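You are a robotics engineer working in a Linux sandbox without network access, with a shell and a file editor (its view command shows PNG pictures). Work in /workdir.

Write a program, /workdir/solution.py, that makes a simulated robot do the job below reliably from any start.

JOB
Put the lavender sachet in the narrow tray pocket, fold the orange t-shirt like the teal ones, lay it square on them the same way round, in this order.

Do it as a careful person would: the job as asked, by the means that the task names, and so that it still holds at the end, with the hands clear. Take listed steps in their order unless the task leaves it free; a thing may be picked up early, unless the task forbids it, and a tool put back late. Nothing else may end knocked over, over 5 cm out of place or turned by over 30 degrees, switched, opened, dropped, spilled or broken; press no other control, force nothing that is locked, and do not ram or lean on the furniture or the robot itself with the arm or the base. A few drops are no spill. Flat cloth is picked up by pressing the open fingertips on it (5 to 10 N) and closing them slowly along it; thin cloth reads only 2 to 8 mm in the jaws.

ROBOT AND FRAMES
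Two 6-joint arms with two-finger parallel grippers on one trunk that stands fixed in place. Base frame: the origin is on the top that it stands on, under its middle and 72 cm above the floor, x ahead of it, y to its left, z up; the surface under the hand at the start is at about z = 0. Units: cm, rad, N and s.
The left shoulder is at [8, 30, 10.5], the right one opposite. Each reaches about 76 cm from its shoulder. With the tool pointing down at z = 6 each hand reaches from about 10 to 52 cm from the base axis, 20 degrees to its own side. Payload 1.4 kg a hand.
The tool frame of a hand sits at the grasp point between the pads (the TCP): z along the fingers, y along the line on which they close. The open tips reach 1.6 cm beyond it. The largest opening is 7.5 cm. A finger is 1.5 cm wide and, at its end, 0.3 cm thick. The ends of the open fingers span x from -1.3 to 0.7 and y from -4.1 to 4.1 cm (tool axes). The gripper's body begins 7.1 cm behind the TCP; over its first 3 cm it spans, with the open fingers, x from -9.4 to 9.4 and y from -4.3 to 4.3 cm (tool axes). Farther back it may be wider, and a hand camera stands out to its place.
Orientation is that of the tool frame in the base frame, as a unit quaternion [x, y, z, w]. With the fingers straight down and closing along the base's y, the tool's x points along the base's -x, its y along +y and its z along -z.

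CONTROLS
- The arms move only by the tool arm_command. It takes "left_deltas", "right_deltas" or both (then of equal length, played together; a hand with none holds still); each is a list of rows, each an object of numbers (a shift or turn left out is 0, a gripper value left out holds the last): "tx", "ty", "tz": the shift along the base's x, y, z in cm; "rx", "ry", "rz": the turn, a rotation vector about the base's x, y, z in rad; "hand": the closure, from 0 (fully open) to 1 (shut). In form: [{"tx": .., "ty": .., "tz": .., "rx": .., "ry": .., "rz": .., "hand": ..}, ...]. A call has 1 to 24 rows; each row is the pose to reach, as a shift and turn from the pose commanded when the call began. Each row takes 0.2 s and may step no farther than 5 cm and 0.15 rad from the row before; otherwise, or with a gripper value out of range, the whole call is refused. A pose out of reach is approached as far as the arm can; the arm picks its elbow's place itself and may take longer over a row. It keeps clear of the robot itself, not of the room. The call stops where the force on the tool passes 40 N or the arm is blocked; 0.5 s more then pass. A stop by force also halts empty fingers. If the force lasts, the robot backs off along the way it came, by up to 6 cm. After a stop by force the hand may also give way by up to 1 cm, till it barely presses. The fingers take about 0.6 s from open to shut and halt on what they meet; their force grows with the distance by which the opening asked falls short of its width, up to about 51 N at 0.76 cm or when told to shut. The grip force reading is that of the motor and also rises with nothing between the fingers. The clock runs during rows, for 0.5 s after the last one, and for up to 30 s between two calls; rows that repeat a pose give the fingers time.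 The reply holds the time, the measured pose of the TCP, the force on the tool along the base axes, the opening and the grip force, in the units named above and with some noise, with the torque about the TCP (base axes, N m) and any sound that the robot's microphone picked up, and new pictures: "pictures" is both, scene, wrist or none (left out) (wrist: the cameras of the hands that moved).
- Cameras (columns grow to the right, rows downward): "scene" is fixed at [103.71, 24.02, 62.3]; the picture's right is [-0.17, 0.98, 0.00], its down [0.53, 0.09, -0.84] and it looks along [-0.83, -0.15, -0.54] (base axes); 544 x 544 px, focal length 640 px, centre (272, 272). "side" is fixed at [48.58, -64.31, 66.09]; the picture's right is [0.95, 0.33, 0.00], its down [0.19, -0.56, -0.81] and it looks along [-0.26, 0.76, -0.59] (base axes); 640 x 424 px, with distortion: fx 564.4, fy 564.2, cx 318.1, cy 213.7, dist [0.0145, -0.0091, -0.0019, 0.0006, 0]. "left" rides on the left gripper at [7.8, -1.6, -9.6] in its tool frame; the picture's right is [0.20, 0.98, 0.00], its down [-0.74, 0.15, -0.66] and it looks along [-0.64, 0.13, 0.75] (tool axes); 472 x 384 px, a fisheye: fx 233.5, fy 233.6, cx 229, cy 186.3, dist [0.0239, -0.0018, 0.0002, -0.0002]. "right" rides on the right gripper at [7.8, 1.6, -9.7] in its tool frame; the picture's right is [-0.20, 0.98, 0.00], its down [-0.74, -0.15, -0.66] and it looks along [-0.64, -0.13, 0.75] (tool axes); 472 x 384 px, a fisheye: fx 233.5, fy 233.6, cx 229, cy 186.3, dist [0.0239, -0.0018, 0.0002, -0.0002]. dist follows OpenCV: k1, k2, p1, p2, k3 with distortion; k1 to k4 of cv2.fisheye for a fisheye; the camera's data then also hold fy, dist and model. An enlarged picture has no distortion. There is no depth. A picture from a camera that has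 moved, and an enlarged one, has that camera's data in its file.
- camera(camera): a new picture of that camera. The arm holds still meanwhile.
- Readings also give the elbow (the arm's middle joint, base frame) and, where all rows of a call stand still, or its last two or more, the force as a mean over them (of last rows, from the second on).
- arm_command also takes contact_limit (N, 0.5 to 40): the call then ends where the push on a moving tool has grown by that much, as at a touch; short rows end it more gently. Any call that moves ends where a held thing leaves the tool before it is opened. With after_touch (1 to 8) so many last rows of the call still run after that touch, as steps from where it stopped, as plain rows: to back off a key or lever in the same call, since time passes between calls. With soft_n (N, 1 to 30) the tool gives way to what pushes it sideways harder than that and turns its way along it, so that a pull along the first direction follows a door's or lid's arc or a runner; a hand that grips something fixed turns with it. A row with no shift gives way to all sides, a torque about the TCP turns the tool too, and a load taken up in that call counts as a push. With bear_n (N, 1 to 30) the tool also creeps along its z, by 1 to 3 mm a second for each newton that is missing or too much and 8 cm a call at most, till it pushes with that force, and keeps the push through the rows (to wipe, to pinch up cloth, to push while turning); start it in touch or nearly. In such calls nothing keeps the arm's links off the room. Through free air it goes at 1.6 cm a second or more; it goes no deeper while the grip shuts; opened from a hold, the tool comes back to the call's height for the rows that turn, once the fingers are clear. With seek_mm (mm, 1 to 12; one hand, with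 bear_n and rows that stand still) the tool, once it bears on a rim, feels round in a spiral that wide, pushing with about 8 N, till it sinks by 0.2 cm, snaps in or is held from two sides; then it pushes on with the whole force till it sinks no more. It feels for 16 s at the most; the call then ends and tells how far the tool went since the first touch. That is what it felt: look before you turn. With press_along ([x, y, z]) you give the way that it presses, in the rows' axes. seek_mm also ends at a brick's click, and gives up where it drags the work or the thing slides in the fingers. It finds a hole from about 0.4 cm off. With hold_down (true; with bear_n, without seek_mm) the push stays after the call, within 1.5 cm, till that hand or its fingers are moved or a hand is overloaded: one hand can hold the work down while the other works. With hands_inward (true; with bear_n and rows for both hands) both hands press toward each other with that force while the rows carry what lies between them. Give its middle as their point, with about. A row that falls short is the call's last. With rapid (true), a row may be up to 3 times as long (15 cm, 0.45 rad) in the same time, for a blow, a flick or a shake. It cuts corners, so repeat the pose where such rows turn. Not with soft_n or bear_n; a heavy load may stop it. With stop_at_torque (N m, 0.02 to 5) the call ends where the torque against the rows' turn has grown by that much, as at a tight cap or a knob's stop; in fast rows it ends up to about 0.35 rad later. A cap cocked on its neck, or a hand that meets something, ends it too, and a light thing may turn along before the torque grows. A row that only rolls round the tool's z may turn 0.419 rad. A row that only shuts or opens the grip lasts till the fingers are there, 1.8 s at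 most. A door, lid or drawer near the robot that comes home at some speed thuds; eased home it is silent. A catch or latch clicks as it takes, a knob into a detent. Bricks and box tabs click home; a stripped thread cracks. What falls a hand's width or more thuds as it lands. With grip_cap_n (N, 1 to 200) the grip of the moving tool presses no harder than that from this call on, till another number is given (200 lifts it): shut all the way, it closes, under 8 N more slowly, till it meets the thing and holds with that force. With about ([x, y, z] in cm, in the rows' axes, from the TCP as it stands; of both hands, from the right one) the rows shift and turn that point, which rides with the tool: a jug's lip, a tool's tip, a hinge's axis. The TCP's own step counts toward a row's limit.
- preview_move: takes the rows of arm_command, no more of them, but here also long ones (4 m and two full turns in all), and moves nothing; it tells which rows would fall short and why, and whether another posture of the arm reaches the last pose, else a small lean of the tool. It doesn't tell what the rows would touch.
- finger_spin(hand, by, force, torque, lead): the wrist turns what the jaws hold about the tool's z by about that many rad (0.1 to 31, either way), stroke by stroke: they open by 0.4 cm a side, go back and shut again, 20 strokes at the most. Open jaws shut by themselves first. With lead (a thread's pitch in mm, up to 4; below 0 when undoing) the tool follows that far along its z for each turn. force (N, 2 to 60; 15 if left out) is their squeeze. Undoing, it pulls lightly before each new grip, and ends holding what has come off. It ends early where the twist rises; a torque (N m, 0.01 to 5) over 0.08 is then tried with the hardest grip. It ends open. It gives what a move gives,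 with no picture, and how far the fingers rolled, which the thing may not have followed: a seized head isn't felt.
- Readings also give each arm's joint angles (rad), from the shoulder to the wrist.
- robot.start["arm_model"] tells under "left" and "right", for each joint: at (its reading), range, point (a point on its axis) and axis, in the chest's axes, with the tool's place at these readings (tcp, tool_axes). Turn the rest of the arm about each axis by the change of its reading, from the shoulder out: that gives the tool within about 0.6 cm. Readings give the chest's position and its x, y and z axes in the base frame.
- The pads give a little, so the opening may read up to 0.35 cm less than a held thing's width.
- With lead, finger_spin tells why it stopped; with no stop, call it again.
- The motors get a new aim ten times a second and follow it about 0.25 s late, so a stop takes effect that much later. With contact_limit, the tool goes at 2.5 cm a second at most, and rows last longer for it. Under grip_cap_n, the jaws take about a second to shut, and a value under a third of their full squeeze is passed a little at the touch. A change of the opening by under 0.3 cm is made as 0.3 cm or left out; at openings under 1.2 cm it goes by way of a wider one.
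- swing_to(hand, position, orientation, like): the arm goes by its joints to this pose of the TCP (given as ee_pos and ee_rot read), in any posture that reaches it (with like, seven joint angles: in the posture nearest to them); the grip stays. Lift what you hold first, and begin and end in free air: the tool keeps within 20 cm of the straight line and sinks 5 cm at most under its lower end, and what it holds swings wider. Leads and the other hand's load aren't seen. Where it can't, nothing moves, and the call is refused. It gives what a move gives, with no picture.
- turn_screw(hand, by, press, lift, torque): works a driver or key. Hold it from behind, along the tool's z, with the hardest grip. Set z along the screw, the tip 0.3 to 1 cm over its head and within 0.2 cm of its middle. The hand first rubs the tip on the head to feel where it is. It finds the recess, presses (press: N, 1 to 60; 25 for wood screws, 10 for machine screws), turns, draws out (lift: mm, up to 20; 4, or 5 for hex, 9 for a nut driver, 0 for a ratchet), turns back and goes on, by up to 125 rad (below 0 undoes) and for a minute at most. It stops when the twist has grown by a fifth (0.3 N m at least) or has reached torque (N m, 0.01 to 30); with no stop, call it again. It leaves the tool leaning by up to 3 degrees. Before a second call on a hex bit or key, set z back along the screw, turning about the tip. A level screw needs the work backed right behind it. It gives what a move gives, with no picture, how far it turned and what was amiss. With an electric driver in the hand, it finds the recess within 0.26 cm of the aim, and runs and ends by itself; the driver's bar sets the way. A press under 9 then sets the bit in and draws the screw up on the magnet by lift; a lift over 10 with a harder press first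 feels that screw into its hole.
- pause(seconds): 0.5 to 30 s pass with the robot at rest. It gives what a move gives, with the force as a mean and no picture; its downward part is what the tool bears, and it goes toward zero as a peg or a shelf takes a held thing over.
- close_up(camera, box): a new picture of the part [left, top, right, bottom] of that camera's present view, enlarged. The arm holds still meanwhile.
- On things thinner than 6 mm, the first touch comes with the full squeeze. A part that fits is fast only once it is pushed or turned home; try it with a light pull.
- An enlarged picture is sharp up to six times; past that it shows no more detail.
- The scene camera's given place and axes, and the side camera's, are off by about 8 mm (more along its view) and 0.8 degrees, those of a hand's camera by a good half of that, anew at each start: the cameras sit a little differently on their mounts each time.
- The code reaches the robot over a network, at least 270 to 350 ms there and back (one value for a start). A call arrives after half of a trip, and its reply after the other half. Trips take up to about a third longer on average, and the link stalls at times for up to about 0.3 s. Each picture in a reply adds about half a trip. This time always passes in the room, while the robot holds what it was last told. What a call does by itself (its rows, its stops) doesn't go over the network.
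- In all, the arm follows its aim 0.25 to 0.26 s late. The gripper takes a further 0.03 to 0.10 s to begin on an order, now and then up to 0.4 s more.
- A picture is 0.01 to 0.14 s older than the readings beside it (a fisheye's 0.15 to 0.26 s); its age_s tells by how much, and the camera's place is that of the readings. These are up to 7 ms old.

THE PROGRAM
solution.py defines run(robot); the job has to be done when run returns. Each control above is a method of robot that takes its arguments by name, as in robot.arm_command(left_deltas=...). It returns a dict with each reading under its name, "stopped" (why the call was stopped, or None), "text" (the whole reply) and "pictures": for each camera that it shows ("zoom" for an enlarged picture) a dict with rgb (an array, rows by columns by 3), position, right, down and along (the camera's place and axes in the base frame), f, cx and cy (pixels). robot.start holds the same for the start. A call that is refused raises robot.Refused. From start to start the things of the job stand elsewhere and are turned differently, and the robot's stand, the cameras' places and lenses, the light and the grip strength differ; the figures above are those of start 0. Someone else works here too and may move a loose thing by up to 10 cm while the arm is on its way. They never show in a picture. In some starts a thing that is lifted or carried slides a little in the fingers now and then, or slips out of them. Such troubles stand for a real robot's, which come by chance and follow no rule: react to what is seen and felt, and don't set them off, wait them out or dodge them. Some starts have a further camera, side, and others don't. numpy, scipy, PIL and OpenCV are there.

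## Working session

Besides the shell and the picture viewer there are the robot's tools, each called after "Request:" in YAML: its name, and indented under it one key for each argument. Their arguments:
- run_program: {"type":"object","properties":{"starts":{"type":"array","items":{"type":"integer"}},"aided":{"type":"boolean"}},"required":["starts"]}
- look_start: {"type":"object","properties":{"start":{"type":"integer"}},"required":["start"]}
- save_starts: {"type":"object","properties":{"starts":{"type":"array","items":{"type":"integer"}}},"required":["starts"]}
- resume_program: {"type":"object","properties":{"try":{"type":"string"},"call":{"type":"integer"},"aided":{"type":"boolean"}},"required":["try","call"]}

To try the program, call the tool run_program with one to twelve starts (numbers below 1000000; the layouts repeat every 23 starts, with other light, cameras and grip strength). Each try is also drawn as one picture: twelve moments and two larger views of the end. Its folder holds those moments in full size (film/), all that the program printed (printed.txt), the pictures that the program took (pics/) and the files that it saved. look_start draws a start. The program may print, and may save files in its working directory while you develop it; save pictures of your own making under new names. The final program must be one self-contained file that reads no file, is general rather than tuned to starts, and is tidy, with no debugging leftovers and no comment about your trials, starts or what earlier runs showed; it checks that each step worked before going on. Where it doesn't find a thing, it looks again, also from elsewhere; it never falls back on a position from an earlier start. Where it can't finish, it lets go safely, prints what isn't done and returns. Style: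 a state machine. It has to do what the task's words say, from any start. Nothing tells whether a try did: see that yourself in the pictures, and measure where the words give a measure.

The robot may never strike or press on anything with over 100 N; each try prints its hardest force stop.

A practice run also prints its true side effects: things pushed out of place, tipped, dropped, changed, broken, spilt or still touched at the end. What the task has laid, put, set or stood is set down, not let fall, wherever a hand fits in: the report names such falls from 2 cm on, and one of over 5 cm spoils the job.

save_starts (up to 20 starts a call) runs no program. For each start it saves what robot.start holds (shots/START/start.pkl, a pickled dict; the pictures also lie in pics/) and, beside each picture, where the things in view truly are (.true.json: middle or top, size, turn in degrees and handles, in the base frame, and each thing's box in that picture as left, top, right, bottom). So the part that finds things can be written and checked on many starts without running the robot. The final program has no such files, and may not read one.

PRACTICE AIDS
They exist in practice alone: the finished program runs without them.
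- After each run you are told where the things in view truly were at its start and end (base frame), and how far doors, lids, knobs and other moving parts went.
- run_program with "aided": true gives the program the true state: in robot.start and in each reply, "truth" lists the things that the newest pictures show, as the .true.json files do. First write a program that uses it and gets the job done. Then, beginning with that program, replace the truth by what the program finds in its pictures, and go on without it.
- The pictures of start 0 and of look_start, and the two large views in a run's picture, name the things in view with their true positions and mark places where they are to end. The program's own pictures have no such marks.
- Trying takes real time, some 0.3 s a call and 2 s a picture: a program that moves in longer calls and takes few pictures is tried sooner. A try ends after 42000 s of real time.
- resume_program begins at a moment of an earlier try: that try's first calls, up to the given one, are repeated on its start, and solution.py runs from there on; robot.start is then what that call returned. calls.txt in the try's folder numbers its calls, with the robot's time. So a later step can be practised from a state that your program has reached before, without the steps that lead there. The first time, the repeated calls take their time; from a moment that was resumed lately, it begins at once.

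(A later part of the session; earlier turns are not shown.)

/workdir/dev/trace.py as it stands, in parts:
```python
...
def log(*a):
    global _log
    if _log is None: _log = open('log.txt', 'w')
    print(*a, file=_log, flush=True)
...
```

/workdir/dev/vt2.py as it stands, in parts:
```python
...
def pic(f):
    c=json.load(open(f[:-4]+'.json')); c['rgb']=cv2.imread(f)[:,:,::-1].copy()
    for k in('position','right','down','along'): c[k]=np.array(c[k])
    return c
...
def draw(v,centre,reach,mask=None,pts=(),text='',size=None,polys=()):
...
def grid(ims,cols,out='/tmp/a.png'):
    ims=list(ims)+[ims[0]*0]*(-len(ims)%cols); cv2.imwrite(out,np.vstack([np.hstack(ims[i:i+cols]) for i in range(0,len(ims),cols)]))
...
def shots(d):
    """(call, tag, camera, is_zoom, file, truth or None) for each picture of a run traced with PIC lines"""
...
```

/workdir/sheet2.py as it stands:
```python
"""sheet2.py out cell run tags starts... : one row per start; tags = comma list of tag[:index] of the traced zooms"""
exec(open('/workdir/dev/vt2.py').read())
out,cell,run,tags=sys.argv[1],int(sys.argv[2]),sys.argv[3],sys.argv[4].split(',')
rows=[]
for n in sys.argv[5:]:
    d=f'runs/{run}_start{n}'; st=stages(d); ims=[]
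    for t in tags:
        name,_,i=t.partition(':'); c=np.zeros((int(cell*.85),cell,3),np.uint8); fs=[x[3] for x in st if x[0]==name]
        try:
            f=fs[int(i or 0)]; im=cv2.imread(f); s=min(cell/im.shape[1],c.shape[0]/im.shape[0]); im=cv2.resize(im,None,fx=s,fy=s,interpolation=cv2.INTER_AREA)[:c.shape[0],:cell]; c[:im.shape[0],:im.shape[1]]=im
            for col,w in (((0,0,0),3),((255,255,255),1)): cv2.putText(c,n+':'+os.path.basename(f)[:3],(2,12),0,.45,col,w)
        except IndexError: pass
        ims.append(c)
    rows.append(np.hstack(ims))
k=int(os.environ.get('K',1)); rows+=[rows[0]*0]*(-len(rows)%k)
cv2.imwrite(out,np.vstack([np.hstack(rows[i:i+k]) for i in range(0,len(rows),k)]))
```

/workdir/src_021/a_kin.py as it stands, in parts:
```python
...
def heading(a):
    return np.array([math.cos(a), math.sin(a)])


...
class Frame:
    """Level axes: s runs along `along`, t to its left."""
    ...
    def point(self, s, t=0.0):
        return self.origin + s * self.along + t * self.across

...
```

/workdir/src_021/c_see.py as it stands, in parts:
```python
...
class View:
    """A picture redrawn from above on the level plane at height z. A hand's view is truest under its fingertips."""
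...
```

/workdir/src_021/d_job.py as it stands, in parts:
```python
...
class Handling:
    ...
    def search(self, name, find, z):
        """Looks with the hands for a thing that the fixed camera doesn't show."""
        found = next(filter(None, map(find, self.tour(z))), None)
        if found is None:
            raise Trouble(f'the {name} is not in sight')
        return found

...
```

View /tmp/a.png

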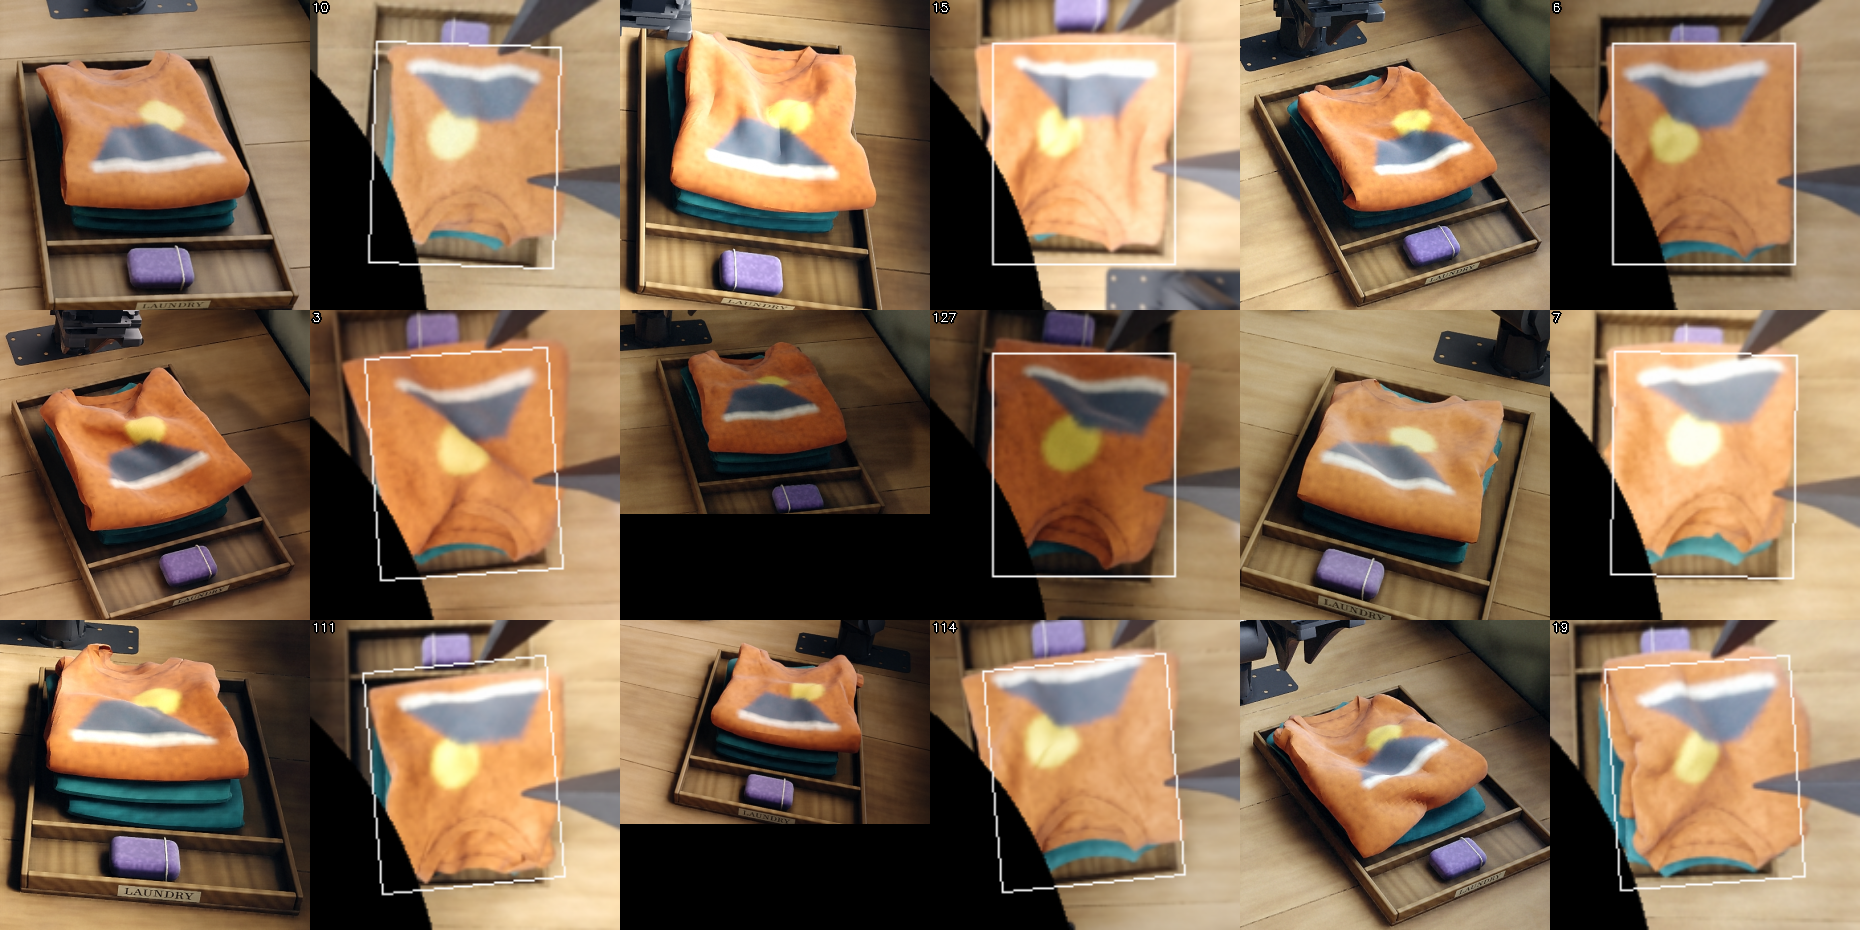

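```bash
cd /workdir && grep -h -E "MEASURE|collar \[" runs/023_start21/log.txt; echo; for n in 7 2 10 15 19 6 114 111 147 3 127; do echo $n $(grep -h -E "MEASURE|collar \[" runs/023_start$n/log.txt | tr '\n' ' '); done; K=1 python sheet2.py /tmp/a.png 300 023 spread_by_hem:0,check_flat:0,check_flat:1,check_flat:2,check_flat:3 21; sed -n '/STATE spread_by_hem/,/STATE fold_sides/p' runs/023_start21/log.txt | grep -v -E "TRUTH|PIC" | cut -c1-190 | head -50
```

```text
  collar [[30.7, 6.3], [30.8, -2.8]]
  MEASURE hem [15.4, -16.5] dir 0.3 flat False area 1409 neck s,t [42.7, 0.1]
  collar [[29.7, 2.4], [27.6, -6.5]]
  MEASURE hem [17.0, -15.6] dir -6.0 flat False area 1217 neck s,t [39.2, -0.8]
  collar [[29.4, 6.7], [29.5, -3.3]]
  MEASURE hem [16.4, -16.0] dir -1.5 flat False area 1265 neck s,t [40.4, -0.4]
  collar [[28.5, 4.5], [27.3, -5.6]]
  MEASURE hem [16.6, -16.1] dir -8.5 flat True area 1159 neck s,t [38.7, 0.4]
  collar [[40.0, 4.7], [39.2, -4.1]]

7 collar [[33.0, 6.5], [33.0, -3.5]] MEASURE hem [14.5, -13.0] dir 1.5 flat True area 1406 neck s,t [42.6, -1.0] collar [[43.9, 5.0], [43.7, -4.9]]
2 collar [[32.6, 6.3], [32.4, -4.0]] MEASURE hem [15.6, -14.2] dir 2.1 flat True area 1441 neck s,t [42.6, 0.1] collar [[44.2, 4.1], [42.7, -6.2]]
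10 collar [[32.9, 3.3], [32.1, -6.8]] MEASURE hem [14.6, -9.3] dir -0.0 flat True area 1407 neck s,t [42.4, 0.1] collar [[42.5, 6.0], [43.3, -4.4]]
15 collar [[30.0, 6.4], [30.4, -3.7]] MEASURE hem [12.7, 3.8] dir -1.9 flat True area 1322 neck s,t [41.5, 0.2] collar [[42.0, 5.0], [41.9, -5.3]]
19 collar [[34.3, 4.4], [33.4, -5.5]] MEASURE hem [14.7, 1.7] dir 2.2 flat True area 1482 neck s,t [42.9, -0.2] collar [[44.4, 5.3], [44.2, -5.1]]
6 collar [[32.1, 5.5], [32.1, -4.5]] MEASURE hem [14.0, -4.7] dir 1.3 flat True area 1376 neck s,t [42.7, -0.5] collar [[43.2, 5.3], [43.0, -5.0]]
114 collar [[33.2, 6.3], [32.9, -4.0]] MEASURE hem [15.5, -13.4] dir -0.1 flat True area 1450 neck s,t [42.2, 0.0] collar [[44.1, 4.5], [42.8, -5.8]]
111 collar [[31.9, 5.0], [31.7, -5.3]] MEASURE hem [15.4, 2.4] dir 3.6 flat True area 1299 neck s,t [41.3, -1.2] collar [[42.7, 5.5], [42.9, -4.6]]
147 collar [[31.7, 6.1], [31.8, -4.2]] MEASURE hem [15.8, -14.2] dir 0.8 flat True area 1424 neck s,t [42.3, -0.6] collar [[43.3, 3.7], [41.8, -6.5]] collar [[43.5, 6.7], [44.1, -3.5]] collar [[44.5, 4.8], [44.4, -5.5]] collar [[44.1, 4.4], [44.0, -5.6]]
3 collar [[30.5, 3.3], [29.8, -6.2]] MEASURE hem [15.4, -2.6] dir -0.5 flat True area 1350 neck s,t [41.6, -0.3] collar [[42.3, 5.1], [41.9, -5.0]]
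127 collar [[32.4, 4.4], [32.1, -5.4]] MEASURE hem [14.6, 2.9] dir 2.0 flat True area 1395 neck s,t [41.9, -0.0] collar [[42.7, 5.4], [42.5, -4.7]]
STATE spread_by_hem frame None
[88.9 real 11] n7 gap31.6 l cmd[26.0, 9.7, 19.0] at[26.5, 9.6, 18.9] Fz4.1 w2.79 r cmd[26.0, -42.3, 19.0] at[26.5, -42.4, 19.0] Fz4.2 w2.79 
[92.9 real 8] n8 gap13.6 l cmd[27.8, -1.2, 4.8] at[28.1, -1.2, 5.5] Fz2.6 w4.09 r cmd[25.5, -28.3, 4.8] at[25.6, -28.5, 5.2] Fz1.7 w4.09 right/left
  GRIP left [27.2, -0.2] moved [0.6, -0.2] corner1 scene_err [-0.7, -0.3] wrist_err [-0.1, -0.6] yaw 22 z [-0.0, -0.0, -1.0]
  GRIP right [25.3, -29.1] moved [1.2, 0.2] corner0 scene_err [-1.2, -1.5] wrist_err [0.0, -1.3] yaw -31 z [-0.0, 0.0, -1.0]
[97.4 real 66] n13 gap13.2 l cmd[28.4, -1.4, -0.9] at[28.8, -2.3, 0.5] Fz4.9 w0.33 r cmd[26.7, -28.1, -0.9] at[27.4, -27.5, 0.1] Fz8.8 w0.26 
[103.1 real 115] n23 gap13.2 l cmd[64.3, -3.1, 41.5] at[63.8, -3.2, 41.6] Fz-2.7 w0.33 r cmd[64.3, -29.6, 41.5] at[64.1, -29.2, 41.3] Fz-6.4 w0.24 
[108.3 real 110] n22 gap13.7 l cmd[18.0, -3.1, 1.4] at[18.3, -3.4, 1.3] Fz0.0 w0.33 r cmd[18.0, -29.6, 1.4] at[18.2, -29.3, 1.5] Fz1.3 w0.23 
[111.9 real 62] n9 gap14.1 l cmd[18.0, -3.1, 8.4] at[18.0, -2.7, 7.7] Fz-3.5 w2.76 r cmd[19.4, -29.5, 8.4] at[19.2, -29.6, 8.0] Fz-3.1 w2.77 
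STATE check_flat frame None
[113.8 real 5] n5 gap19.3 l cmd[26.0, 9.7, 19.0] at[26.1, 9.7, 18.4] Fz0.6 w2.76 r cmd[26.0, -42.3, 19.0] at[25.9, -42.3, 18.9] Fz-3.8 w2.77 
[118.3 real 8] n11 gap24.1 r cmd[58.3, -18.0, 7.0] at[58.3, -18.4, 7.5] Fz-4.0 w7.5 right
  collar [[30.7, 6.3], [30.8, -2.8]]
  MEASURE hem [15.4, -16.5] dir 0.3 flat False area 1409 neck s,t [42.7, 0.1]
STATE spread_by_hem frame [15.4, -16.5, 0.3]
[121.2 real 6] n9 gap24.1 l cmd[26.0, 9.7, 19.0] at[26.1, 9.7, 18.5] Fz-2.2 w2.76 r cmd[26.0, -42.3, 19.0] at[26.4, -42.3, 18.9] Fz4.3 w7.5 
[125.6 real 9] n11 gap12.1 l cmd[18.7, -3.7, 4.8] at[19.0, -3.6, 5.3] Fz1.8 w3.96 r cmd[16.7, -29.3, 4.8] at[16.8, -29.3, 5.1] Fz3.2 w3.98 right/left
  GRIP left [16.8, -2.3] moved [0.7, 0.1] corner1 scene_err [-1.7, -0.4] wrist_err [-1.0, -0.3] yaw 23 z [-0.0, -0.0, -1.0]
  GRIP right [15.7, -30.4] moved [1.1, 0.2] corner0 scene_err [-1.7, -0.4] wrist_err [-0.6, -0.3] yaw -1 z [-0.56, -0.03, -0.83]
[130.6 real 165] n13 gap12.9 l cmd[19.3, -3.6, -0.9] at[19.5, -4.8, 0.6] Fz7.3 w0.38 r cmd[17.8, -29.2, -0.9] at[16.7, -28.5, 1.1] Fz7.9 w0.3 
[136.6 real 215] n24 gap12.9 l cmd[64.3, -3.1, 40.2] at[63.4, -3.8, 41.1] Fz4.4 w0.36 r cmd[64.3, -29.6, 40.2] at[63.9, -28.6, 40.0] Fz-7.4 w0.3 
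[141.8 real 127] n21 gap13.8 l cmd[19.3, -3.1, 1.4] at[20.2, -5.2, 1.6] Fz0.7 w0.36 r cmd[19.3, -29.6, 1.4] at[19.0, -28.6, 1.6] Fz0.4 w0.3 
[149.3 real 118] n7 gap13.8 l cmd[19.3, -3.1, 8.4] at[19.1, -2.9, 7.7] Fz-3.3 w2.83 r cmd[19.4, -29.6, 8.4] at[19.2, -29.3, 8.0] Fz-3.4 w2.81 
STATE check_flat frame [15.4, -16.5, 0.3]
[151.0 real 4] n4 gap20.7 l cmd[26.0, 9.7, 19.0] at[25.9, 9.7, 18.4] Fz-5.1 w2.83 r cmd[26.0, -42.3, 19.0] at[25.9, -42.1, 18.9] Fz-3.9 w2.81 
[155.4 real 8] n11 gap23.7 r cmd[57.4, -17.8, 7.0] at[57.4, -18.0, 7.4] Fz-1.7 w7.5 right
  collar [[29.7, 2.4], [27.6, -6.5]]
  MEASURE hem [17.0, -15.6] dir -6.0 flat False area 1217 neck s,t [39.2, -0.8]
STATE spread_by_hem frame [17.0, -15.6, -6.0]
[158.3 real 7] n9 gap23.7 l cmd[26.0, 9.7, 19.0] at[26.0, 9.7, 18.5] Fz-2.8 w2.83 r cmd[26.0, -42.3, 19.0] at[26.4, -42.4, 18.8] Fz2.0 w7.5 
[162.1 real 8] n8 gap11.4 l cmd[19.0, -5.6, 4.8] at[19.2, -5.5, 5.4] Fz2.2 w4.04 r cmd[18.0, -28.7, 4.8] at[18.2, -28.8, 5.1] Fz2.9 w4.04 right/left
  GRIP left [16.1, -4.5] moved [-0.4, -0.1] corner1 scene_err [-3.5, 0.3] wrist_err [-3.8, 0.2] yaw 25 z [-0.0, -0.0, -1.0]
  GRIP right [16.0, -29.0] moved [0.3, 0.9] corner0 scene_err [-0.6, -2.0] wrist_err [-0.2, -1.1] yaw -13 z [-0.38, 0.05, -0.92]
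[172.0 real 209] n13 gap11.4 l cmd[18.6, -5.7, -0.9] at[18.8, -6.3, 0.8] Fz7.5 w0.46 r cmd[18.3, -27.8, -0.9] at[17.3, -27.0, 0.8] Fz9.8 w0.45 
[177.7 real 149] n23 gap11.3 l cmd[64.3, -3.1, 40.2] at[63.1, -4.5, 40.8] Fz2.5 w0.43 r cmd[64.3, -29.6, 40.2] at[63.6, -27.7, 40.6] Fz2.9 w0.42 
[182.8 real 149] n21 gap13.8 l cmd[19.3, -3.1, 1.4] at[20.1, -5.8, 1.7] Fz1.3 w0.42 r cmd[19.3, -29.6, 1.4] at[19.2, -28.2, 1.6] Fz1.2 w0.43 
[185.5 real 71] n7 gap13.8 l cmd[19.3, -3.1, 8.4] at[19.1, -3.0, 7.8] Fz-2.6 w2.76 r cmd[19.4, -29.6, 8.4] at[19.3, -29.3, 8.0] Fz-2.7 w2.77 
STATE check_flat frame [17.0, -15.6, -6.0]
[187.2 real 4] n4 gap20.7 l cmd[26.0, 9.7, 19.0] at[26.0, 9.8, 18.5] Fz-4.8 w2.76 r cmd[26.0, -42.3, 19.0] at[25.8, -42.1, 18.8] Fz-3.4 w2.77 
[191.6 real 9] n11 gap24.6 r cmd[57.6, -18.8, 7.0] at[57.6, -19.2, 7.4] Fz-3.7 w7.47 right
  collar [[29.4, 6.7], [29.5, -3.3]]
  MEASURE hem [16.4, -16.0] dir -1.5 flat False area 1265 neck s,t [40.4, -0.4]
STATE spread_by_hem frame [16.4, -16.0, -1.5]
[194.7 real 7] n9 gap24.6 l cmd[26.0, 9.7, 19.0] at[26.0, 9.7, 18.7] Fz-0.3 w2.76 r cmd[26.0, -42.3, 19.0] at[26.3, -42.2, 18.8] Fz2.5 w7.47 
[199.0 real 10] n10 gap8.3 l cmd[19.8, -6.2, 4.8] at[20.1, -6.2, 5.4] Fz2.4 w3.85 r cmd[17.4, -27.9, 4.8] at[17.6, -27.8, 5.1] Fz2.4 w4.05 right/left
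  GRIP left [16.2, -5.2] moved [-1.2, -0.4] corner1 scene_err [-3.0, -0.6] wrist_err [-4.2, -1.0] yaw 22 z [-0.0, 0.0, -1.0]
  GRIP right [15.7, -28.7] moved [0.4, 0.4] corner0 scene_err [-0.5, -1.4] wrist_err [-0.1, -1.1] yaw -2 z [-0.48, 0.01, -0.88]
[204.3 real 112] n13 gap8.7 l cmd[18.7, -6.5, -0.9] at[18.9, -7.6, 0.8] Fz6.6 w0.49 r cmd[17.8, -27.6, -0.9] at[16.6, -26.8, 1.0] Fz9.6 w0.38 
[210.0 real 159] n23 gap9.2 l cmd[64.3, -3.1, 40.2] at[62.7, -5.0, 41.1] Fz-8.4 w0.42 r cmd[64.3, -29.6, 40.2] at[63.8, -27.0, 39.8] Fz-8.1 w0.36 
[215.1 real 124] n21 gap13.8 l cmd[19.3, -3.1, 1.4] at[20.4, -7.3, 2.3] Fz1.3 w0.4 r cmd[19.3, -29.6, 1.4] at[18.9, -27.7, 1.9] Fz0.8 w0.38 
```

View /tmp/a.png

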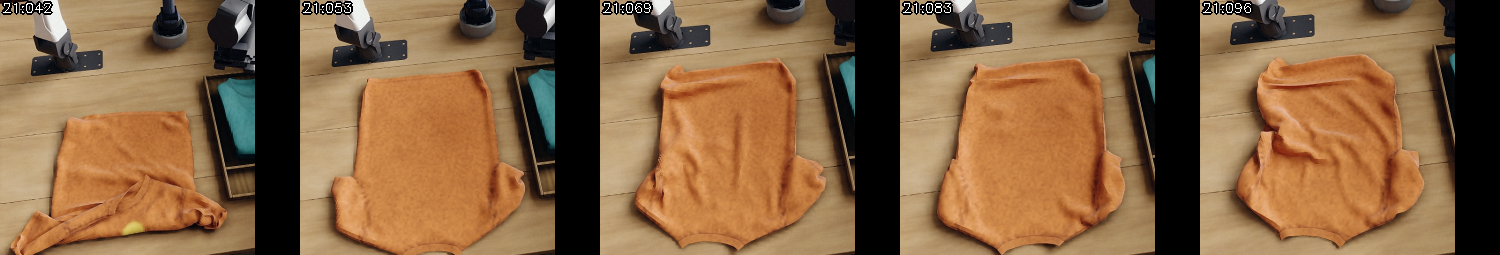

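```bash
cd /workdir && sed -n '/def fold_in_half/,/return self.check_fold/p' src_017/d_job.py; for n in 7 2 10 15 19 6 114 111 147 3 127; do echo == $n; sed -n '/STATE fold_in_half/,/STATE check_fold/p' runs/023_start$n/log.txt | grep -E "GRIP| n1[0-9] .* l cmd.*-0.9\]" | head -5 | cut -c1-170 | sed 's/corner[0-9] scene_err.*wrist_err \[[^]]*\]//'; done
```

```text
    def fold_in_half(self):
        """Takes both shoulders with the flaps under them and lays the collar just beyond the hem."""
        hem = self.hem_middle(self.overview(1.0))
        collar = self.collar_points(self.overview(0.5), self.shirt)
        neck = (collar['left'] + collar['right']) / 2
        shirt = self.shirt = Frame(hem, neck - hem)
        grips = {}
        for hand in HANDS:
            outward = SIDE[hand] * shirt.across
            grips[hand] = Grip(neck + 7.4 * outward - 1.1 * shirt.along, shirt.along, -shirt.along - 0.42 * outward, offset=0.8 * outward,
                               bite=4.0, opening=4.8, doubt=1.5, tilt=0.5, turned=[SIDE[hand]])
        self.pinch(grips)
        landings = {hand: at(shirt.point(self.LANDING, shirt.t(grip.middle())), 3.0) for hand, grip in grips.items()}
        R = self.arms.choose({hand: ([p, p + 4 * UP + at(2 * shirt.along, 0)], *grips[hand].attitudes) for hand, p in landings.items()})
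        self.swing_over({hand: (landings[hand], R[hand], 10.5) for hand in HANDS}, count=8, stride=3.5)
        self.let_go({hand: -2.5 * shirt.along for hand in HANDS})
        return self.check_fold
== 7
  GRIP left [56.0, -4.3] moved [0.0, 0.0]  yaw -66 z [0.27, -0.59, -0.76]
  GRIP right [56.2, -20.8] moved [-0.3, -1.5]  yaw 69 z [0.17, 0.45, -0.88]
[187.4 real 88] n13 gap7.4 l cmd[55.3, -4.6, -0.9] at[55.7, -5.3, 0.5] Fz-0.2 w0.2 r cmd[55.5, -20.6, -0.9] at[55.5, -19.9, 1.2] Fz7.0 w0.26 
== 2
  GRIP left [57.4, -5.0] moved [0.4, 1.2]  yaw -67 z [0.28, -0.66, -0.7]
  GRIP right [55.8, -21.2] moved [-1.2, -0.1]  yaw 67 z [0.19, 0.44, -0.88]
[188.3 real 74] n13 gap8.4 l cmd[56.7, -5.3, -0.9] at[57.1, -6.3, 1.5] Fz1.3 w0.26 r cmd[55.1, -20.9, -0.9] at[55.4, -20.7, 0.2] Fz2.7 w0.0 
  GRIP right [57.2, -21.6] moved [1.4, -0.4]  yaw 67 z [0.19, 0.44, -0.88]
== 10
  GRIP left [55.0, -0.8] moved [-0.2, 0.3]  yaw -65 z [0.24, -0.51, -0.83]
  GRIP right [54.9, -17.3] moved [-0.8, -1.2]  yaw 69 z [0.17, 0.45, -0.88]
[186.3 real 85] n13 gap6.2 l cmd[54.3, -1.1, -0.9] at[54.9, -1.9, 0.7] Fz4.3 w0.23 r cmd[54.2, -17.0, -0.9] at[54.5, -16.4, 1.0] Fz6.9 w0.26 
== 15
  GRIP left [53.2, 10.6] moved [0.1, 0.7]  yaw -71 z [0.16, -0.45, -0.88]
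  GRIP right [52.4, -5.6] moved [0.2, -0.6]  yaw 63 z [0.21, 0.43, -0.88]
[214.5 real 367] n13 gap4.9 l cmd[52.5, 10.4, -0.9] at[52.8, 9.9, 1.0] Fz4.6 w0.23 r cmd[51.7, -5.2, -0.9] at[52.1, -4.6, 0.7] Fz3.9 w0.21 
== 19
  GRIP left [56.1, 11.0] moved [-0.3, 0.2]  yaw -62 z [0.22, -0.42, -0.88]
  GRIP right [56.0, -5.5] moved [-1.6, -1.3]  yaw 72 z [0.2, 0.61, -0.76]
[189.3 real 242] n13 gap7.4 l cmd[55.3, 10.6, -0.9] at[55.7, 10.3, 0.4] Fz1.6 w0.21 r cmd[55.2, -5.2, -0.9] at[56.2, -4.1, 1.9] Fz5.5 w0.18 
== 6
  GRIP left [55.0, 3.8] moved [0.2, -0.1]  yaw -65 z [0.21, -0.43, -0.88]
  GRIP right [54.6, -12.5] moved [-0.8, -1.4]  yaw 70 z [0.17, 0.45, -0.88]
[217.2 real 276] n13 gap4.9 l cmd[54.2, 3.4, -0.9] at[54.8, 3.3, 0.2] Fz1.2 w0.19 r cmd[53.8, -12.2, -0.9] at[54.2, -11.6, 0.9] Fz4.1 w0.27 
== 114
  GRIP left [56.4, -5.8] moved [-0.7, 0.7]  yaw -68 z [0.27, -0.67, -0.7]
  GRIP right [55.6, -22.3] moved [-1.2, -0.8]  yaw 66 z [0.19, 0.44, -0.88]
[166.2 real 63] n13 gap8.5 l cmd[55.6, -6.1, -0.9] at[56.2, -7.0, 1.4] Fz2.4 w0.2 r cmd[54.9, -22.0, -0.9] at[55.0, -21.5, 0.5] Fz4.2 w0.23 
== 111
  GRIP left [54.4, 12.7] moved [-0.9, -0.1]  yaw -62 z [0.23, -0.42, -0.88]
  GRIP right [57.4, -0.8] moved [0.7, 1.3]  yaw 73 z [0.19, 0.62, -0.76]
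[203.7 real 452] n13 gap5.4 l cmd[53.7, 12.3, -0.9] at[54.3, 12.1, 0.2] Fz3.4 w0.2 r cmd[56.7, -0.6, -0.9] at[57.3, 0.2, 1.9] Fz4.9 w0.0 
  GRIP right [58.7, -0.8] moved [1.2, 0.0]  yaw 73 z [0.19, 0.62, -0.76]
  GRIP right [60.8, 0.3] moved [2.1, 1.1]  yaw 74 z [0.21, 0.62, -0.75]
== 147
  GRIP left [55.9, -5.6] moved [-0.6, 1.9]  yaw -69 z [0.26, -0.67, -0.7]
  GRIP right [56.6, -22.2] moved [0.4, 0.3]  yaw 66 z [0.2, 0.44, -0.88]
[194.4 real 91] n13 gap8.7 l cmd[55.2, -5.9, -0.9] at[55.6, -5.8, 1.0] Fz3.3 w0.0 r cmd[55.9, -21.8, -0.9] at[56.0, -21.9, 0.2] Fz3.3 w0.0 
  GRIP left [55.7, -5.0] moved [-0.2, 0.6]  yaw -69 z [0.26, -0.67, -0.7]
  GRIP right [57.0, -21.8] moved [0.4, 0.4]  yaw 66 z [0.2, 0.44, -0.88]
== 3
  GRIP left [55.0, 6.0] moved [-0.6, 1.3]  yaw -68 z [0.18, -0.44, -0.88]
  GRIP right [56.2, -11.5] moved [0.8, -1.2]  yaw 66 z [0.19, 0.44, -0.88]
[202.8 real 288] n13 gap5.6 l cmd[54.2, 5.7, -0.9] at[54.5, 4.8, 0.9] Fz4.9 w0.31 r cmd[55.4, -11.2, -0.9] at[55.5, -10.5, 1.3] Fz7.7 w0.27 
== 127
  GRIP left [54.7, 12.7] moved [-0.1, 0.5]  yaw -64 z [0.21, -0.43, -0.88]
  GRIP right [55.0, -3.8] moved [-0.5, -1.0]  yaw 70 z [0.19, 0.53, -0.83]
[183.2 real 166] n13 gap6.2 l cmd[54.0, 12.3, -0.9] at[54.2, 11.6, 0.6] Fz2.8 w0.21 r cmd[54.2, -3.6, -0.9] at[54.7, -2.7, 1.1] Fz3.6 w0.2 
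```

```bash
cd /workdir && cat > /tmp/s1.py <<'EOF'
exec(open('/workdir/dev/vt2.py').read())
ims=[]
for n in [7,2,10,15,19,6,114,111,147,3,127]:
    d=f'runs/023_start{n}'; S=shots(d); z=[x for x in S if x[1]=='fold_in_half' and x[3] and x[5]][0]
    t=z[5]; v=View(pic(z[4]),0.8); L=open(d+'/log.txt').read()
    fr=eval(re.search(r'STATE fold_in_half frame (.*)',L)[1]); F=Frame(fr[:2],heading(math.radians(fr[2])))
    ims.append(draw(v,F.point(34),13,size=310,text=str(n)))
grid(ims,6)
EOF
python /tmp/s1.py
```

```text
Traceback (most recent call last):
  File "/tmp/s1.py", line 4, in <module>
    d=f'runs/023_start{n}'; S=shots(d); z=[x for x in S if x[1]=='fold_in_half' and x[3] and x[5]][0]
                                          ~~~~~~~~~~~~~~~~~~~~~~~~~~~~~~~~~~~~~~~~~~~~~~~~~~~~~~~~^^^
IndexError: list index out of range
```

View /tmp/a.png

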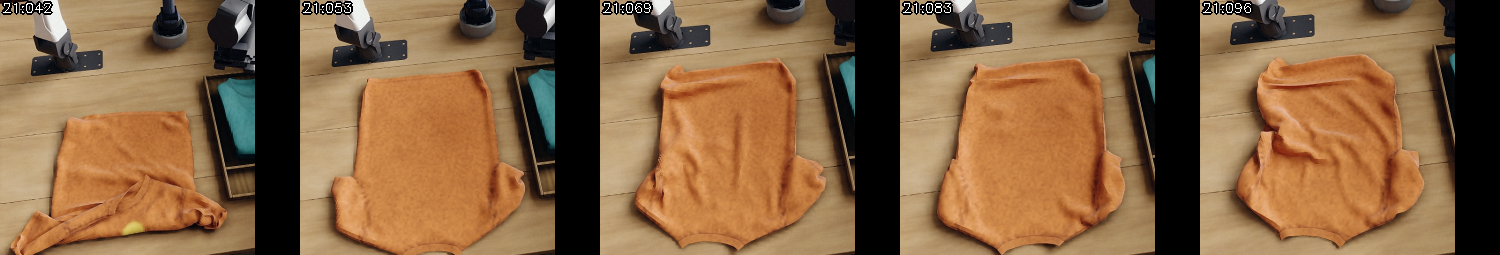

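```bash
cd /workdir && sed -i "s/z=\[x for x in S if x\[1\]=='fold_in_half' and x\[3\] and x\[5\]\]\[0\]/z=[x for x in S if x[1]=='fold_sides' and x[3] and x[5]][-1]/" /tmp/s1.py && python /tmp/s1.py
```

```text
(no output)
```

View /tmp/a.png

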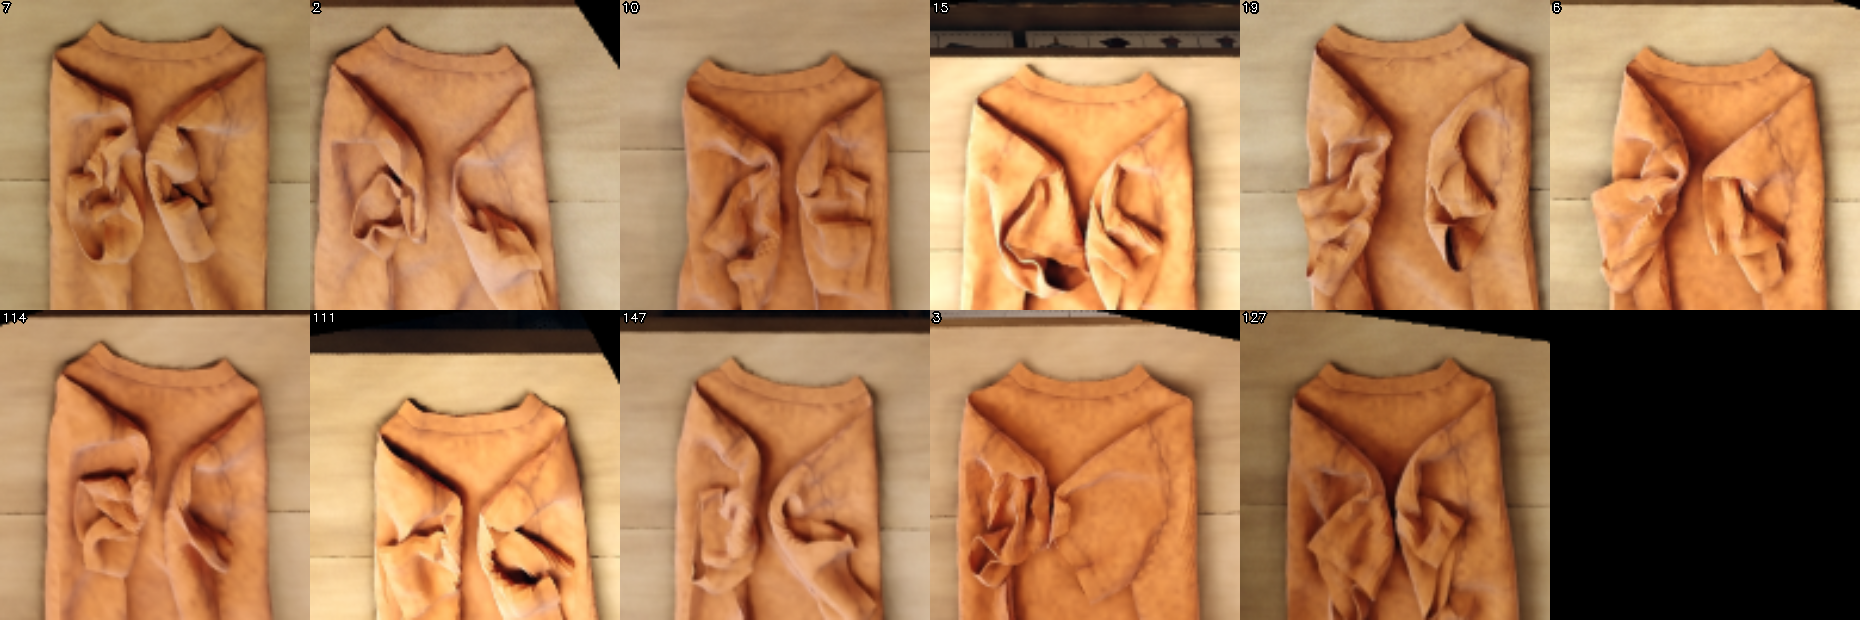

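```bash
cd /workdir && cat /tmp/f5.py; OMP_NUM_THREADS=1 python /tmp/f5.py 2>&1 | tail -30; cat dev/mock2.py | head -120
```

```text
exec(open('/workdir/dev/vt2.py').read())
def hv(f,h,z,d,op):
    c=pic(f); c0=pic(f'{d}/pics/000_{h}.png'); p,R=tip(c,h); es=[e for e in (mount_error(c,p,R,op),mount_error(c0,*tip(c0,h),7.5)) if e is not None]
    c['position']=c['position']+R@np.mean(es,0)-DROOP*norm(p[:2]-BASE[h])**2*UP; return View(c,z,p),p,R
rows=[]; ims=[]
for d in sorted(glob.glob('runs/018_*')+glob.glob('runs/023_*')):
    n=int(d.split('start')[1]); tb=tablemask(n); L=open(d+'/log.txt').read().splitlines()
    i=[k for k,l in enumerate(L) if l.startswith('STATE stack')]
    if not i: continue
    i=i[0]; fr=eval(L[i].split('frame')[1]); F=Frame(fr[:2],heading(math.radians(fr[2])))
    t=[json.loads(l[l.index('{'):]) for l in L[:i] if l.startswith('TRUTH')][-1]; ex=eval([l for l in L[i:] if 'extents' in l][0].split('extents')[1])
    if '023' in d: S=[(s[1],s[2],s[4]) for s in shots(d) if not s[3]]
    else: S=pictures(d)
    r=[s for s in S if s[0]=='stack' and s[1]=='right']
    if not r: continue
    fs={'right':r[0][2]}; fs['left']=min((s[2] for s in S if s[1]=='left'),key=lambda f:abs(no(f)-no(fs['right'])))
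    cs=np.sort(F.s(np.array(t['corners'])[:,:2])); nk=F.s(np.array(t['neck'][:2])); far=cs[2:].mean(); row=[ex[0]-nk,ex[1]-far]
    for h in HANDS:
        v,p,R=hv(fs[h],h,0.8,d,6.9); m=v.shirt(tb); P=GRID[m]; own=SIDE[h]*(F.t(P)-(ex[2]+ex[3])/2); P=P[own>0]; row+=[np.percentile(F.s(P),0.3)-nk]
        v2,_,_=hv(fs[h],h,1.8,d,6.9); m2=v2.shirt(tb); e=straight_edge(m2,Frame(F.point(ex[1],(ex[2]+ex[3])/2),F.along)); row+=[F.s(e.origin)-far if e else np.nan]
        if '023' in d: ims.append(draw(v,F.point(8),17,m,[(p,(0,0,255)) for p in t['corners']+[t['neck']]],f'{n} {h}',300))
    print(d[5:].ljust(13),np.round(row,1).tolist(),'near corner - neck',round(cs[0]-nk,1))
    if t['neck'][2]<1.5: rows.append(row)
print('scene near, far | left near, far | right near, far'); print(np.round(np.nanmean(rows,0),2).tolist()); print(np.round(np.nanstd(rows,0),2).tolist())
rows=np.array(rows); print('centre sd scene',np.std(rows[:,:2].mean(1)),'wrists',np.std(np.nanmean(rows[:,2:],1)),'all',np.std(np.nanmean(rows,1)))
grid(ims[:18],6)
018_start1    [-1.9, 1.2, -0.0, nan, 0.1, nan] near corner - neck 1.2
018_start10   [-6.6, 1.4, -5.1, nan, -3.4, nan] near corner - neck -4.3
018_start13   [0.8, 1.0, -1.2, nan, -0.3, nan] near corner - neck -0.4
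018_start15   [-2.2, 1.2, -1.5, nan, -2.4, nan] near corner - neck -2.9
018_start17   [0.2, 1.3, -0.1, -0.7, -0.6, 0.7] near corner - neck 0.9
018_start2    [-1.9, 2.4, -2.0, nan, 0.2, nan] near corner - neck -0.9
018_start22   [-1.1, 1.2, -0.9, nan, -1.1, nan] near corner - neck -0.7
018_start6    [-1.3, 0.4, -1.8, nan, -0.4, nan] near corner - neck -0.6
018_start7    [-0.1, 1.6, -0.4, nan, 0.7, nan] near corner - neck -0.5
018_start9    [-1.8, 2.1, -1.0, nan, -0.4, nan] near corner - neck -0.7
023_start10   [-1.4, 0.3, -1.3, nan, -0.8, nan] near corner - neck -0.3
023_start111  [-0.4, 1.6, -1.4, nan, -0.8, nan] near corner - neck -0.2
023_start114  [-1.9, 1.7, -1.4, nan, -2.1, nan] near corner - neck -2.1
023_start127  [-0.2, 1.2, -0.5, nan, -0.6, nan] near corner - neck -0.1
023_start147  [-0.1, 0.6, 0.4, nan, -0.0, 0.1] near corner - neck 0.0
023_start15   [0.8, 0.8, -1.1, nan, -0.9, nan] near corner - neck 1.2
023_start19   [-1.6, 0.2, -1.4, -0.8, 0.2, nan] near corner - neck -2.3
023_start3    [0.9, 1.3, -0.5, nan, -0.5, nan] near corner - neck 0.7
023_start6    [-1.9, 0.6, -0.9, nan, -0.5, nan] near corner - neck 1.3
023_start7    [-2.4, 0.3, -1.0, -0.6, -0.4, nan] near corner - neck -0.8
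scene near, far | left near, far | right near, far
[-0.93, 1.1, -0.95, -0.71, -0.56, 0.42]
[1.07, 0.6, 0.61, 0.1, 0.73, 0.3]
centre sd scene 0.6217762094520577 wrists 0.5502116846847107 all 0.460978648142747
"""Kinematic stand-in with synthetic pictures; the shirt's shape is scripted from the job's state."""
import sys,pickle,json,os,time,io,contextlib,numpy as np,cv2
from scipy.spatial.transform import Rotation as Rot
sys.path[:0]=['/workdir']
import solution as S
EDGE={0:62,1:62,2:62,3:62,4:62,5:67,6:62,7:62,8:62,9:60,10:67,11:62,12:62,13:59,14:62,15:54.5,16:67,17:62,18:59,19:62,20:62,21:62,22:62}
def rect(c,yaw,l,w): f=S.Frame(c[:2],S.heading(yaw)); return np.array([f.point(a*l/2,b*w/2) for a,b in((1,1),(1,-1),(-1,-1),(-1,1))])
class Mock:
    class Refused(Exception): pass
    def __init__(s,n):
        s.n=n; s.start=pickle.load(open(f'/workdir/shots/{n}/start.pkl','rb')); s.T=json.load(open(f'/workdir/shots/{n}/pics/000_scene.true.json'))['things']; s.start['truth']=s.T
        s.t=0; s.cmd={h:(np.array(s.start[h+'_ee_pos']),Rot.from_quat(s.start[h+'_ee_rot'])) for h in S.HANDS}; s.notes={}; s.q={}; s.w={h:7.5 for h in S.HANDS}
        s.mount={h:(s.cmd[h][1].inv().apply(np.array(s.start['pictures'][h]['position'])-s.cmd[h][0]),{k:s.cmd[h][1].inv().apply(s.start['pictures'][h][k]) for k in('right','down','along')}) for h in S.HANDS}
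        get=lambda k:max((t for t in s.T if k in t['name']),key=lambda t:t.get('centre',[0,0,0])[2]); s.pile=get('teal'); s.sachet=dict(get('sachet')); s.heap=get('orange'); s.stage='heap'; s.folded=set(); s.rays={}
    def cloth(s):
        job=S.DEV['job']; y=job.lane
        if s.stage=='heap':
            c=np.array(s.heap['centre'][:2]); k=np.array(s.heap['own_corners'][2][:2]); d=S.unit(k-c); e=S.left_of(d)
            return np.array([k,c+4*d+7*e,c-9*d+6*e,c-9*d-6*e,c+4*d-7*e]),0
        if s.stage=='one': y=s.cmd['left'][0][1]-17; return np.array([[25,y-6.5],[34,y-6.5],[38,y+10],[25,y+10]]),0
        far=min(55,job.table_edge-3.5)
        if s.stage=='spread': return np.array([[far-26,y-15],[far-5,y-15],[far,y-23],[far,y+22],[far-5,y+15],[far-26,y+15]]),0
        if s.stage=='piled': return rect(s.pile['centre'],np.radians(s.pile['yaw']-90),22,18.5),6.5
        if s.stage=='half': return rect([s.hem+8.5,y],0,23,19.4),1
        side=lambda h:np.array(([[0,9.2],[38.7,9.2],[40.7,7.5],[42.5,5.3],[41.5,1]] if (h,1) in s.folded else ([[0,9.2],[10,9.5]] if (h,0) in s.folded else [[0,15]])+[[24,15],[24,19],[35,19],[40.7,7.5],[42.5,5.3],[41.5,1]]))*[1,S.SIDE[h]]
        return np.vstack([side('left'),side('right')[::-1]])+[s.hem,y],0
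    def render(s,name,box=None):
        p=dict(s.start['pictures'][name])
        if box:
            H,W=p['rgb'].shape[:2]; k=min(W/(box[2]-box[0]),H/(box[3]-box[1])); p.update(f=p['f']*k,cx=W/2+(p['cx']-(box[0]+box[2])/2)*k,cy=H/2+(p['cy']-(box[1]+box[3])/2)*k)
        if name in S.HANDS:
            c,R=s.cmd[name]; p['position']=c+R.apply(s.mount[name][0]); p.update({k:R.apply(v) for k,v in s.mount[name][1].items()})
        H,W=p['rgb'].shape[:2]; v,u=np.mgrid[:H,:W]; x,y=(u-p['cx'])/p['f'],(v-p['cy'])/p['f']; z=np.ones_like(x)
        if name in S.HANDS:
            td=np.hypot(x,y)+1e-9; t=td
            for _ in range(3): t=td/(1+p['dist'][0]*t*t+p['dist'][1]*t**4)
            x,y,z=x/td*np.sin(t),y/td*np.sin(t),np.cos(t)
        d=x[...,None]*np.array(p['right'])+y[...,None]*np.array(p['down'])+z[...,None]*np.array(p['along']); im=np.full((H,W,3),40,np.uint8); o=np.array(p['position'])-([0,0,S.DROOP*S.norm(c[:2]-S.BASE[name])**2] if name in S.HANDS else 0)
        layers=[(np.array([[-10,-90],[EDGE[s.n%23],-90],[EDGE[s.n%23],90],[-10,90]]),0,(205,172,130)),(rect(s.pile['centre'],np.radians(s.pile['yaw']-90),22.1,17.5),3.8,(50,140,135)),
                (rect(s.sachet['centre'],np.radians(s.sachet['yaw']),6.2,4),1.4,(150,125,190))]
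        if 'job' in S.DEV: layers.append((*s.cloth(),(220,135,75)))
        for poly,h,col in layers:
            k=(h-o[2])/np.minimum(d[...,2],-1e-3); g=((o[:2]+k[...,None]*d[...,:2]+[20,100])*8).astype(np.float32)
            m=np.zeros((1600,900),np.uint8); cv2.fillPoly(m,[np.round((poly+[20,100])*8).astype(np.int32)],1)
            im[cv2.remap(m,np.clip(g,-5,3000),None,cv2.INTER_NEAREST)>0]=col
        p['rgb']=np.clip(im+np.random.normal(0,2,im.shape),0,255).astype(np.uint8); return p
    def arm_command(s,pictures=None,**k):
        r={'stopped':None,'text':'','truth':s.T}; old=dict(s.cmd); n=max(len(k.get(h+'_deltas',[])) for h in old); assert n<=24; st=S.DEV['state']
        for i in range(n):
            tips={}
            for h in old:
                if h+'_deltas' in k:
                    w=k[h+'_deltas'][i]; p=old[h][0]+[w['tx'],w['ty'],w['tz']]; R=Rot.from_rotvec([w['rx'],w['ry'],w['rz']])*old[h][1]
                    assert np.linalg.norm(p-s.cmd[h][0])<=5 and (R*s.cmd[h][1].inv()).magnitude()<=.15,(st,h,i); s.cmd[h]=(p,R)
                    was=s.w[h]; s.w[h]=max(7.5*(1-w['hand']),4.1 if st=='stow_sachet' else .3); tip=p+1.6*R.as_matrix()[:,2]
                    if st=='stow_sachet' and was<4.2<s.w[h]: s.sachet.update(centre=tip,yaw=np.degrees(S.angle(R.as_matrix()[:,0])))
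                    if st=='take_first_sleeve' and was<.31 and tip[2]>20: s.stage='one'
                    if was<.31<s.w[h]:
                        if st=='spread_by_sleeves': s.stage='spread'
                        if st=='spread_by_hem': s.stage='flat'; s.hem=tip[0]-2.2
                        if st=='fold_sides': s.folded.add((h,int(tip[0]-s.hem>22)))
                        if st=='fold_in_half': s.stage='half'
                        if st=='stack': s.stage='piled'
                    if s.w[h]<.31<was: s.grabbed=dict(getattr(s,'grabbed',{}),**{h:tip[1]})
                M=s.cmd[h][1].as_matrix(); tips[h]=(s.cmd[h][0]+1.6*M[:,2],M); q=S.joints(h,*tips[h])
                if not ((q>S.Q_LOW-.02)&(q<S.Q_HIGH+.02)).all() and s.t>1: s.notes[st+' reach '+h[0]]=tips[h][0].round(0).tolist()
                if h in s.q and abs(q-s.q[h]).max()>.5: s.notes[st+' jump '+h[0]]=round(float(abs(q-s.q[h]).max()),2)
                s.q[h]=q
            g=S.gap(*(S.spheres(h,*tips[h]) for h in S.HANDS))
            if g<1.0: s.notes[st+' gap']=min(round(float(g),1),s.notes.get(st+' gap',9))
        for h in old: r.update({h+'_ee_pos':s.cmd[h][0].round(2).tolist(),h+'_ee_rot':s.cmd[h][1].as_quat(),h+'_force':[0,0,0],h+'_grip_width':round(max(s.w[h],.7*(st=='stack')),2)})
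        r['pictures']={c:s.render(c) for c in (['scene'] if pictures in('scene','both') else [])+[h for h in old if pictures in('wrist','both') and h+'_deltas' in k]}
        s.t+=n*.2+.9; r['time_s']=s.t; return r
    def close_up(s,camera,box): s.t+=.55; return {'pictures':{'zoom':s.render(camera,box)}}
    def camera(s,camera): s.t+=.55; return {'pictures':{camera:s.render(camera)}}
def one(n):
    os.makedirs(f'/tmp/mock/start{n}',exist_ok=True); os.chdir(f'/tmp/mock/start{n}'); S._log=None; S.DEV.pop('job',0)
    m=Mock(n); t=time.time(); out=io.StringIO()
    with contextlib.redirect_stdout(out): S.run(m)
    return f"{n} sim {m.t:.0f} cpu {time.time()-t:.0f} {m.stage} {m.notes} {' | '.join(dict.fromkeys(out.getvalue().splitlines()))[:330]}"
if __name__=='__main__':
    import multiprocessing as mp
    with mp.Pool(2,maxtasksperchild=1) as P:
        for l in P.imap(one,[int(a) for a in sys.argv[1:]] or range(23)): print(l,flush=True)
```

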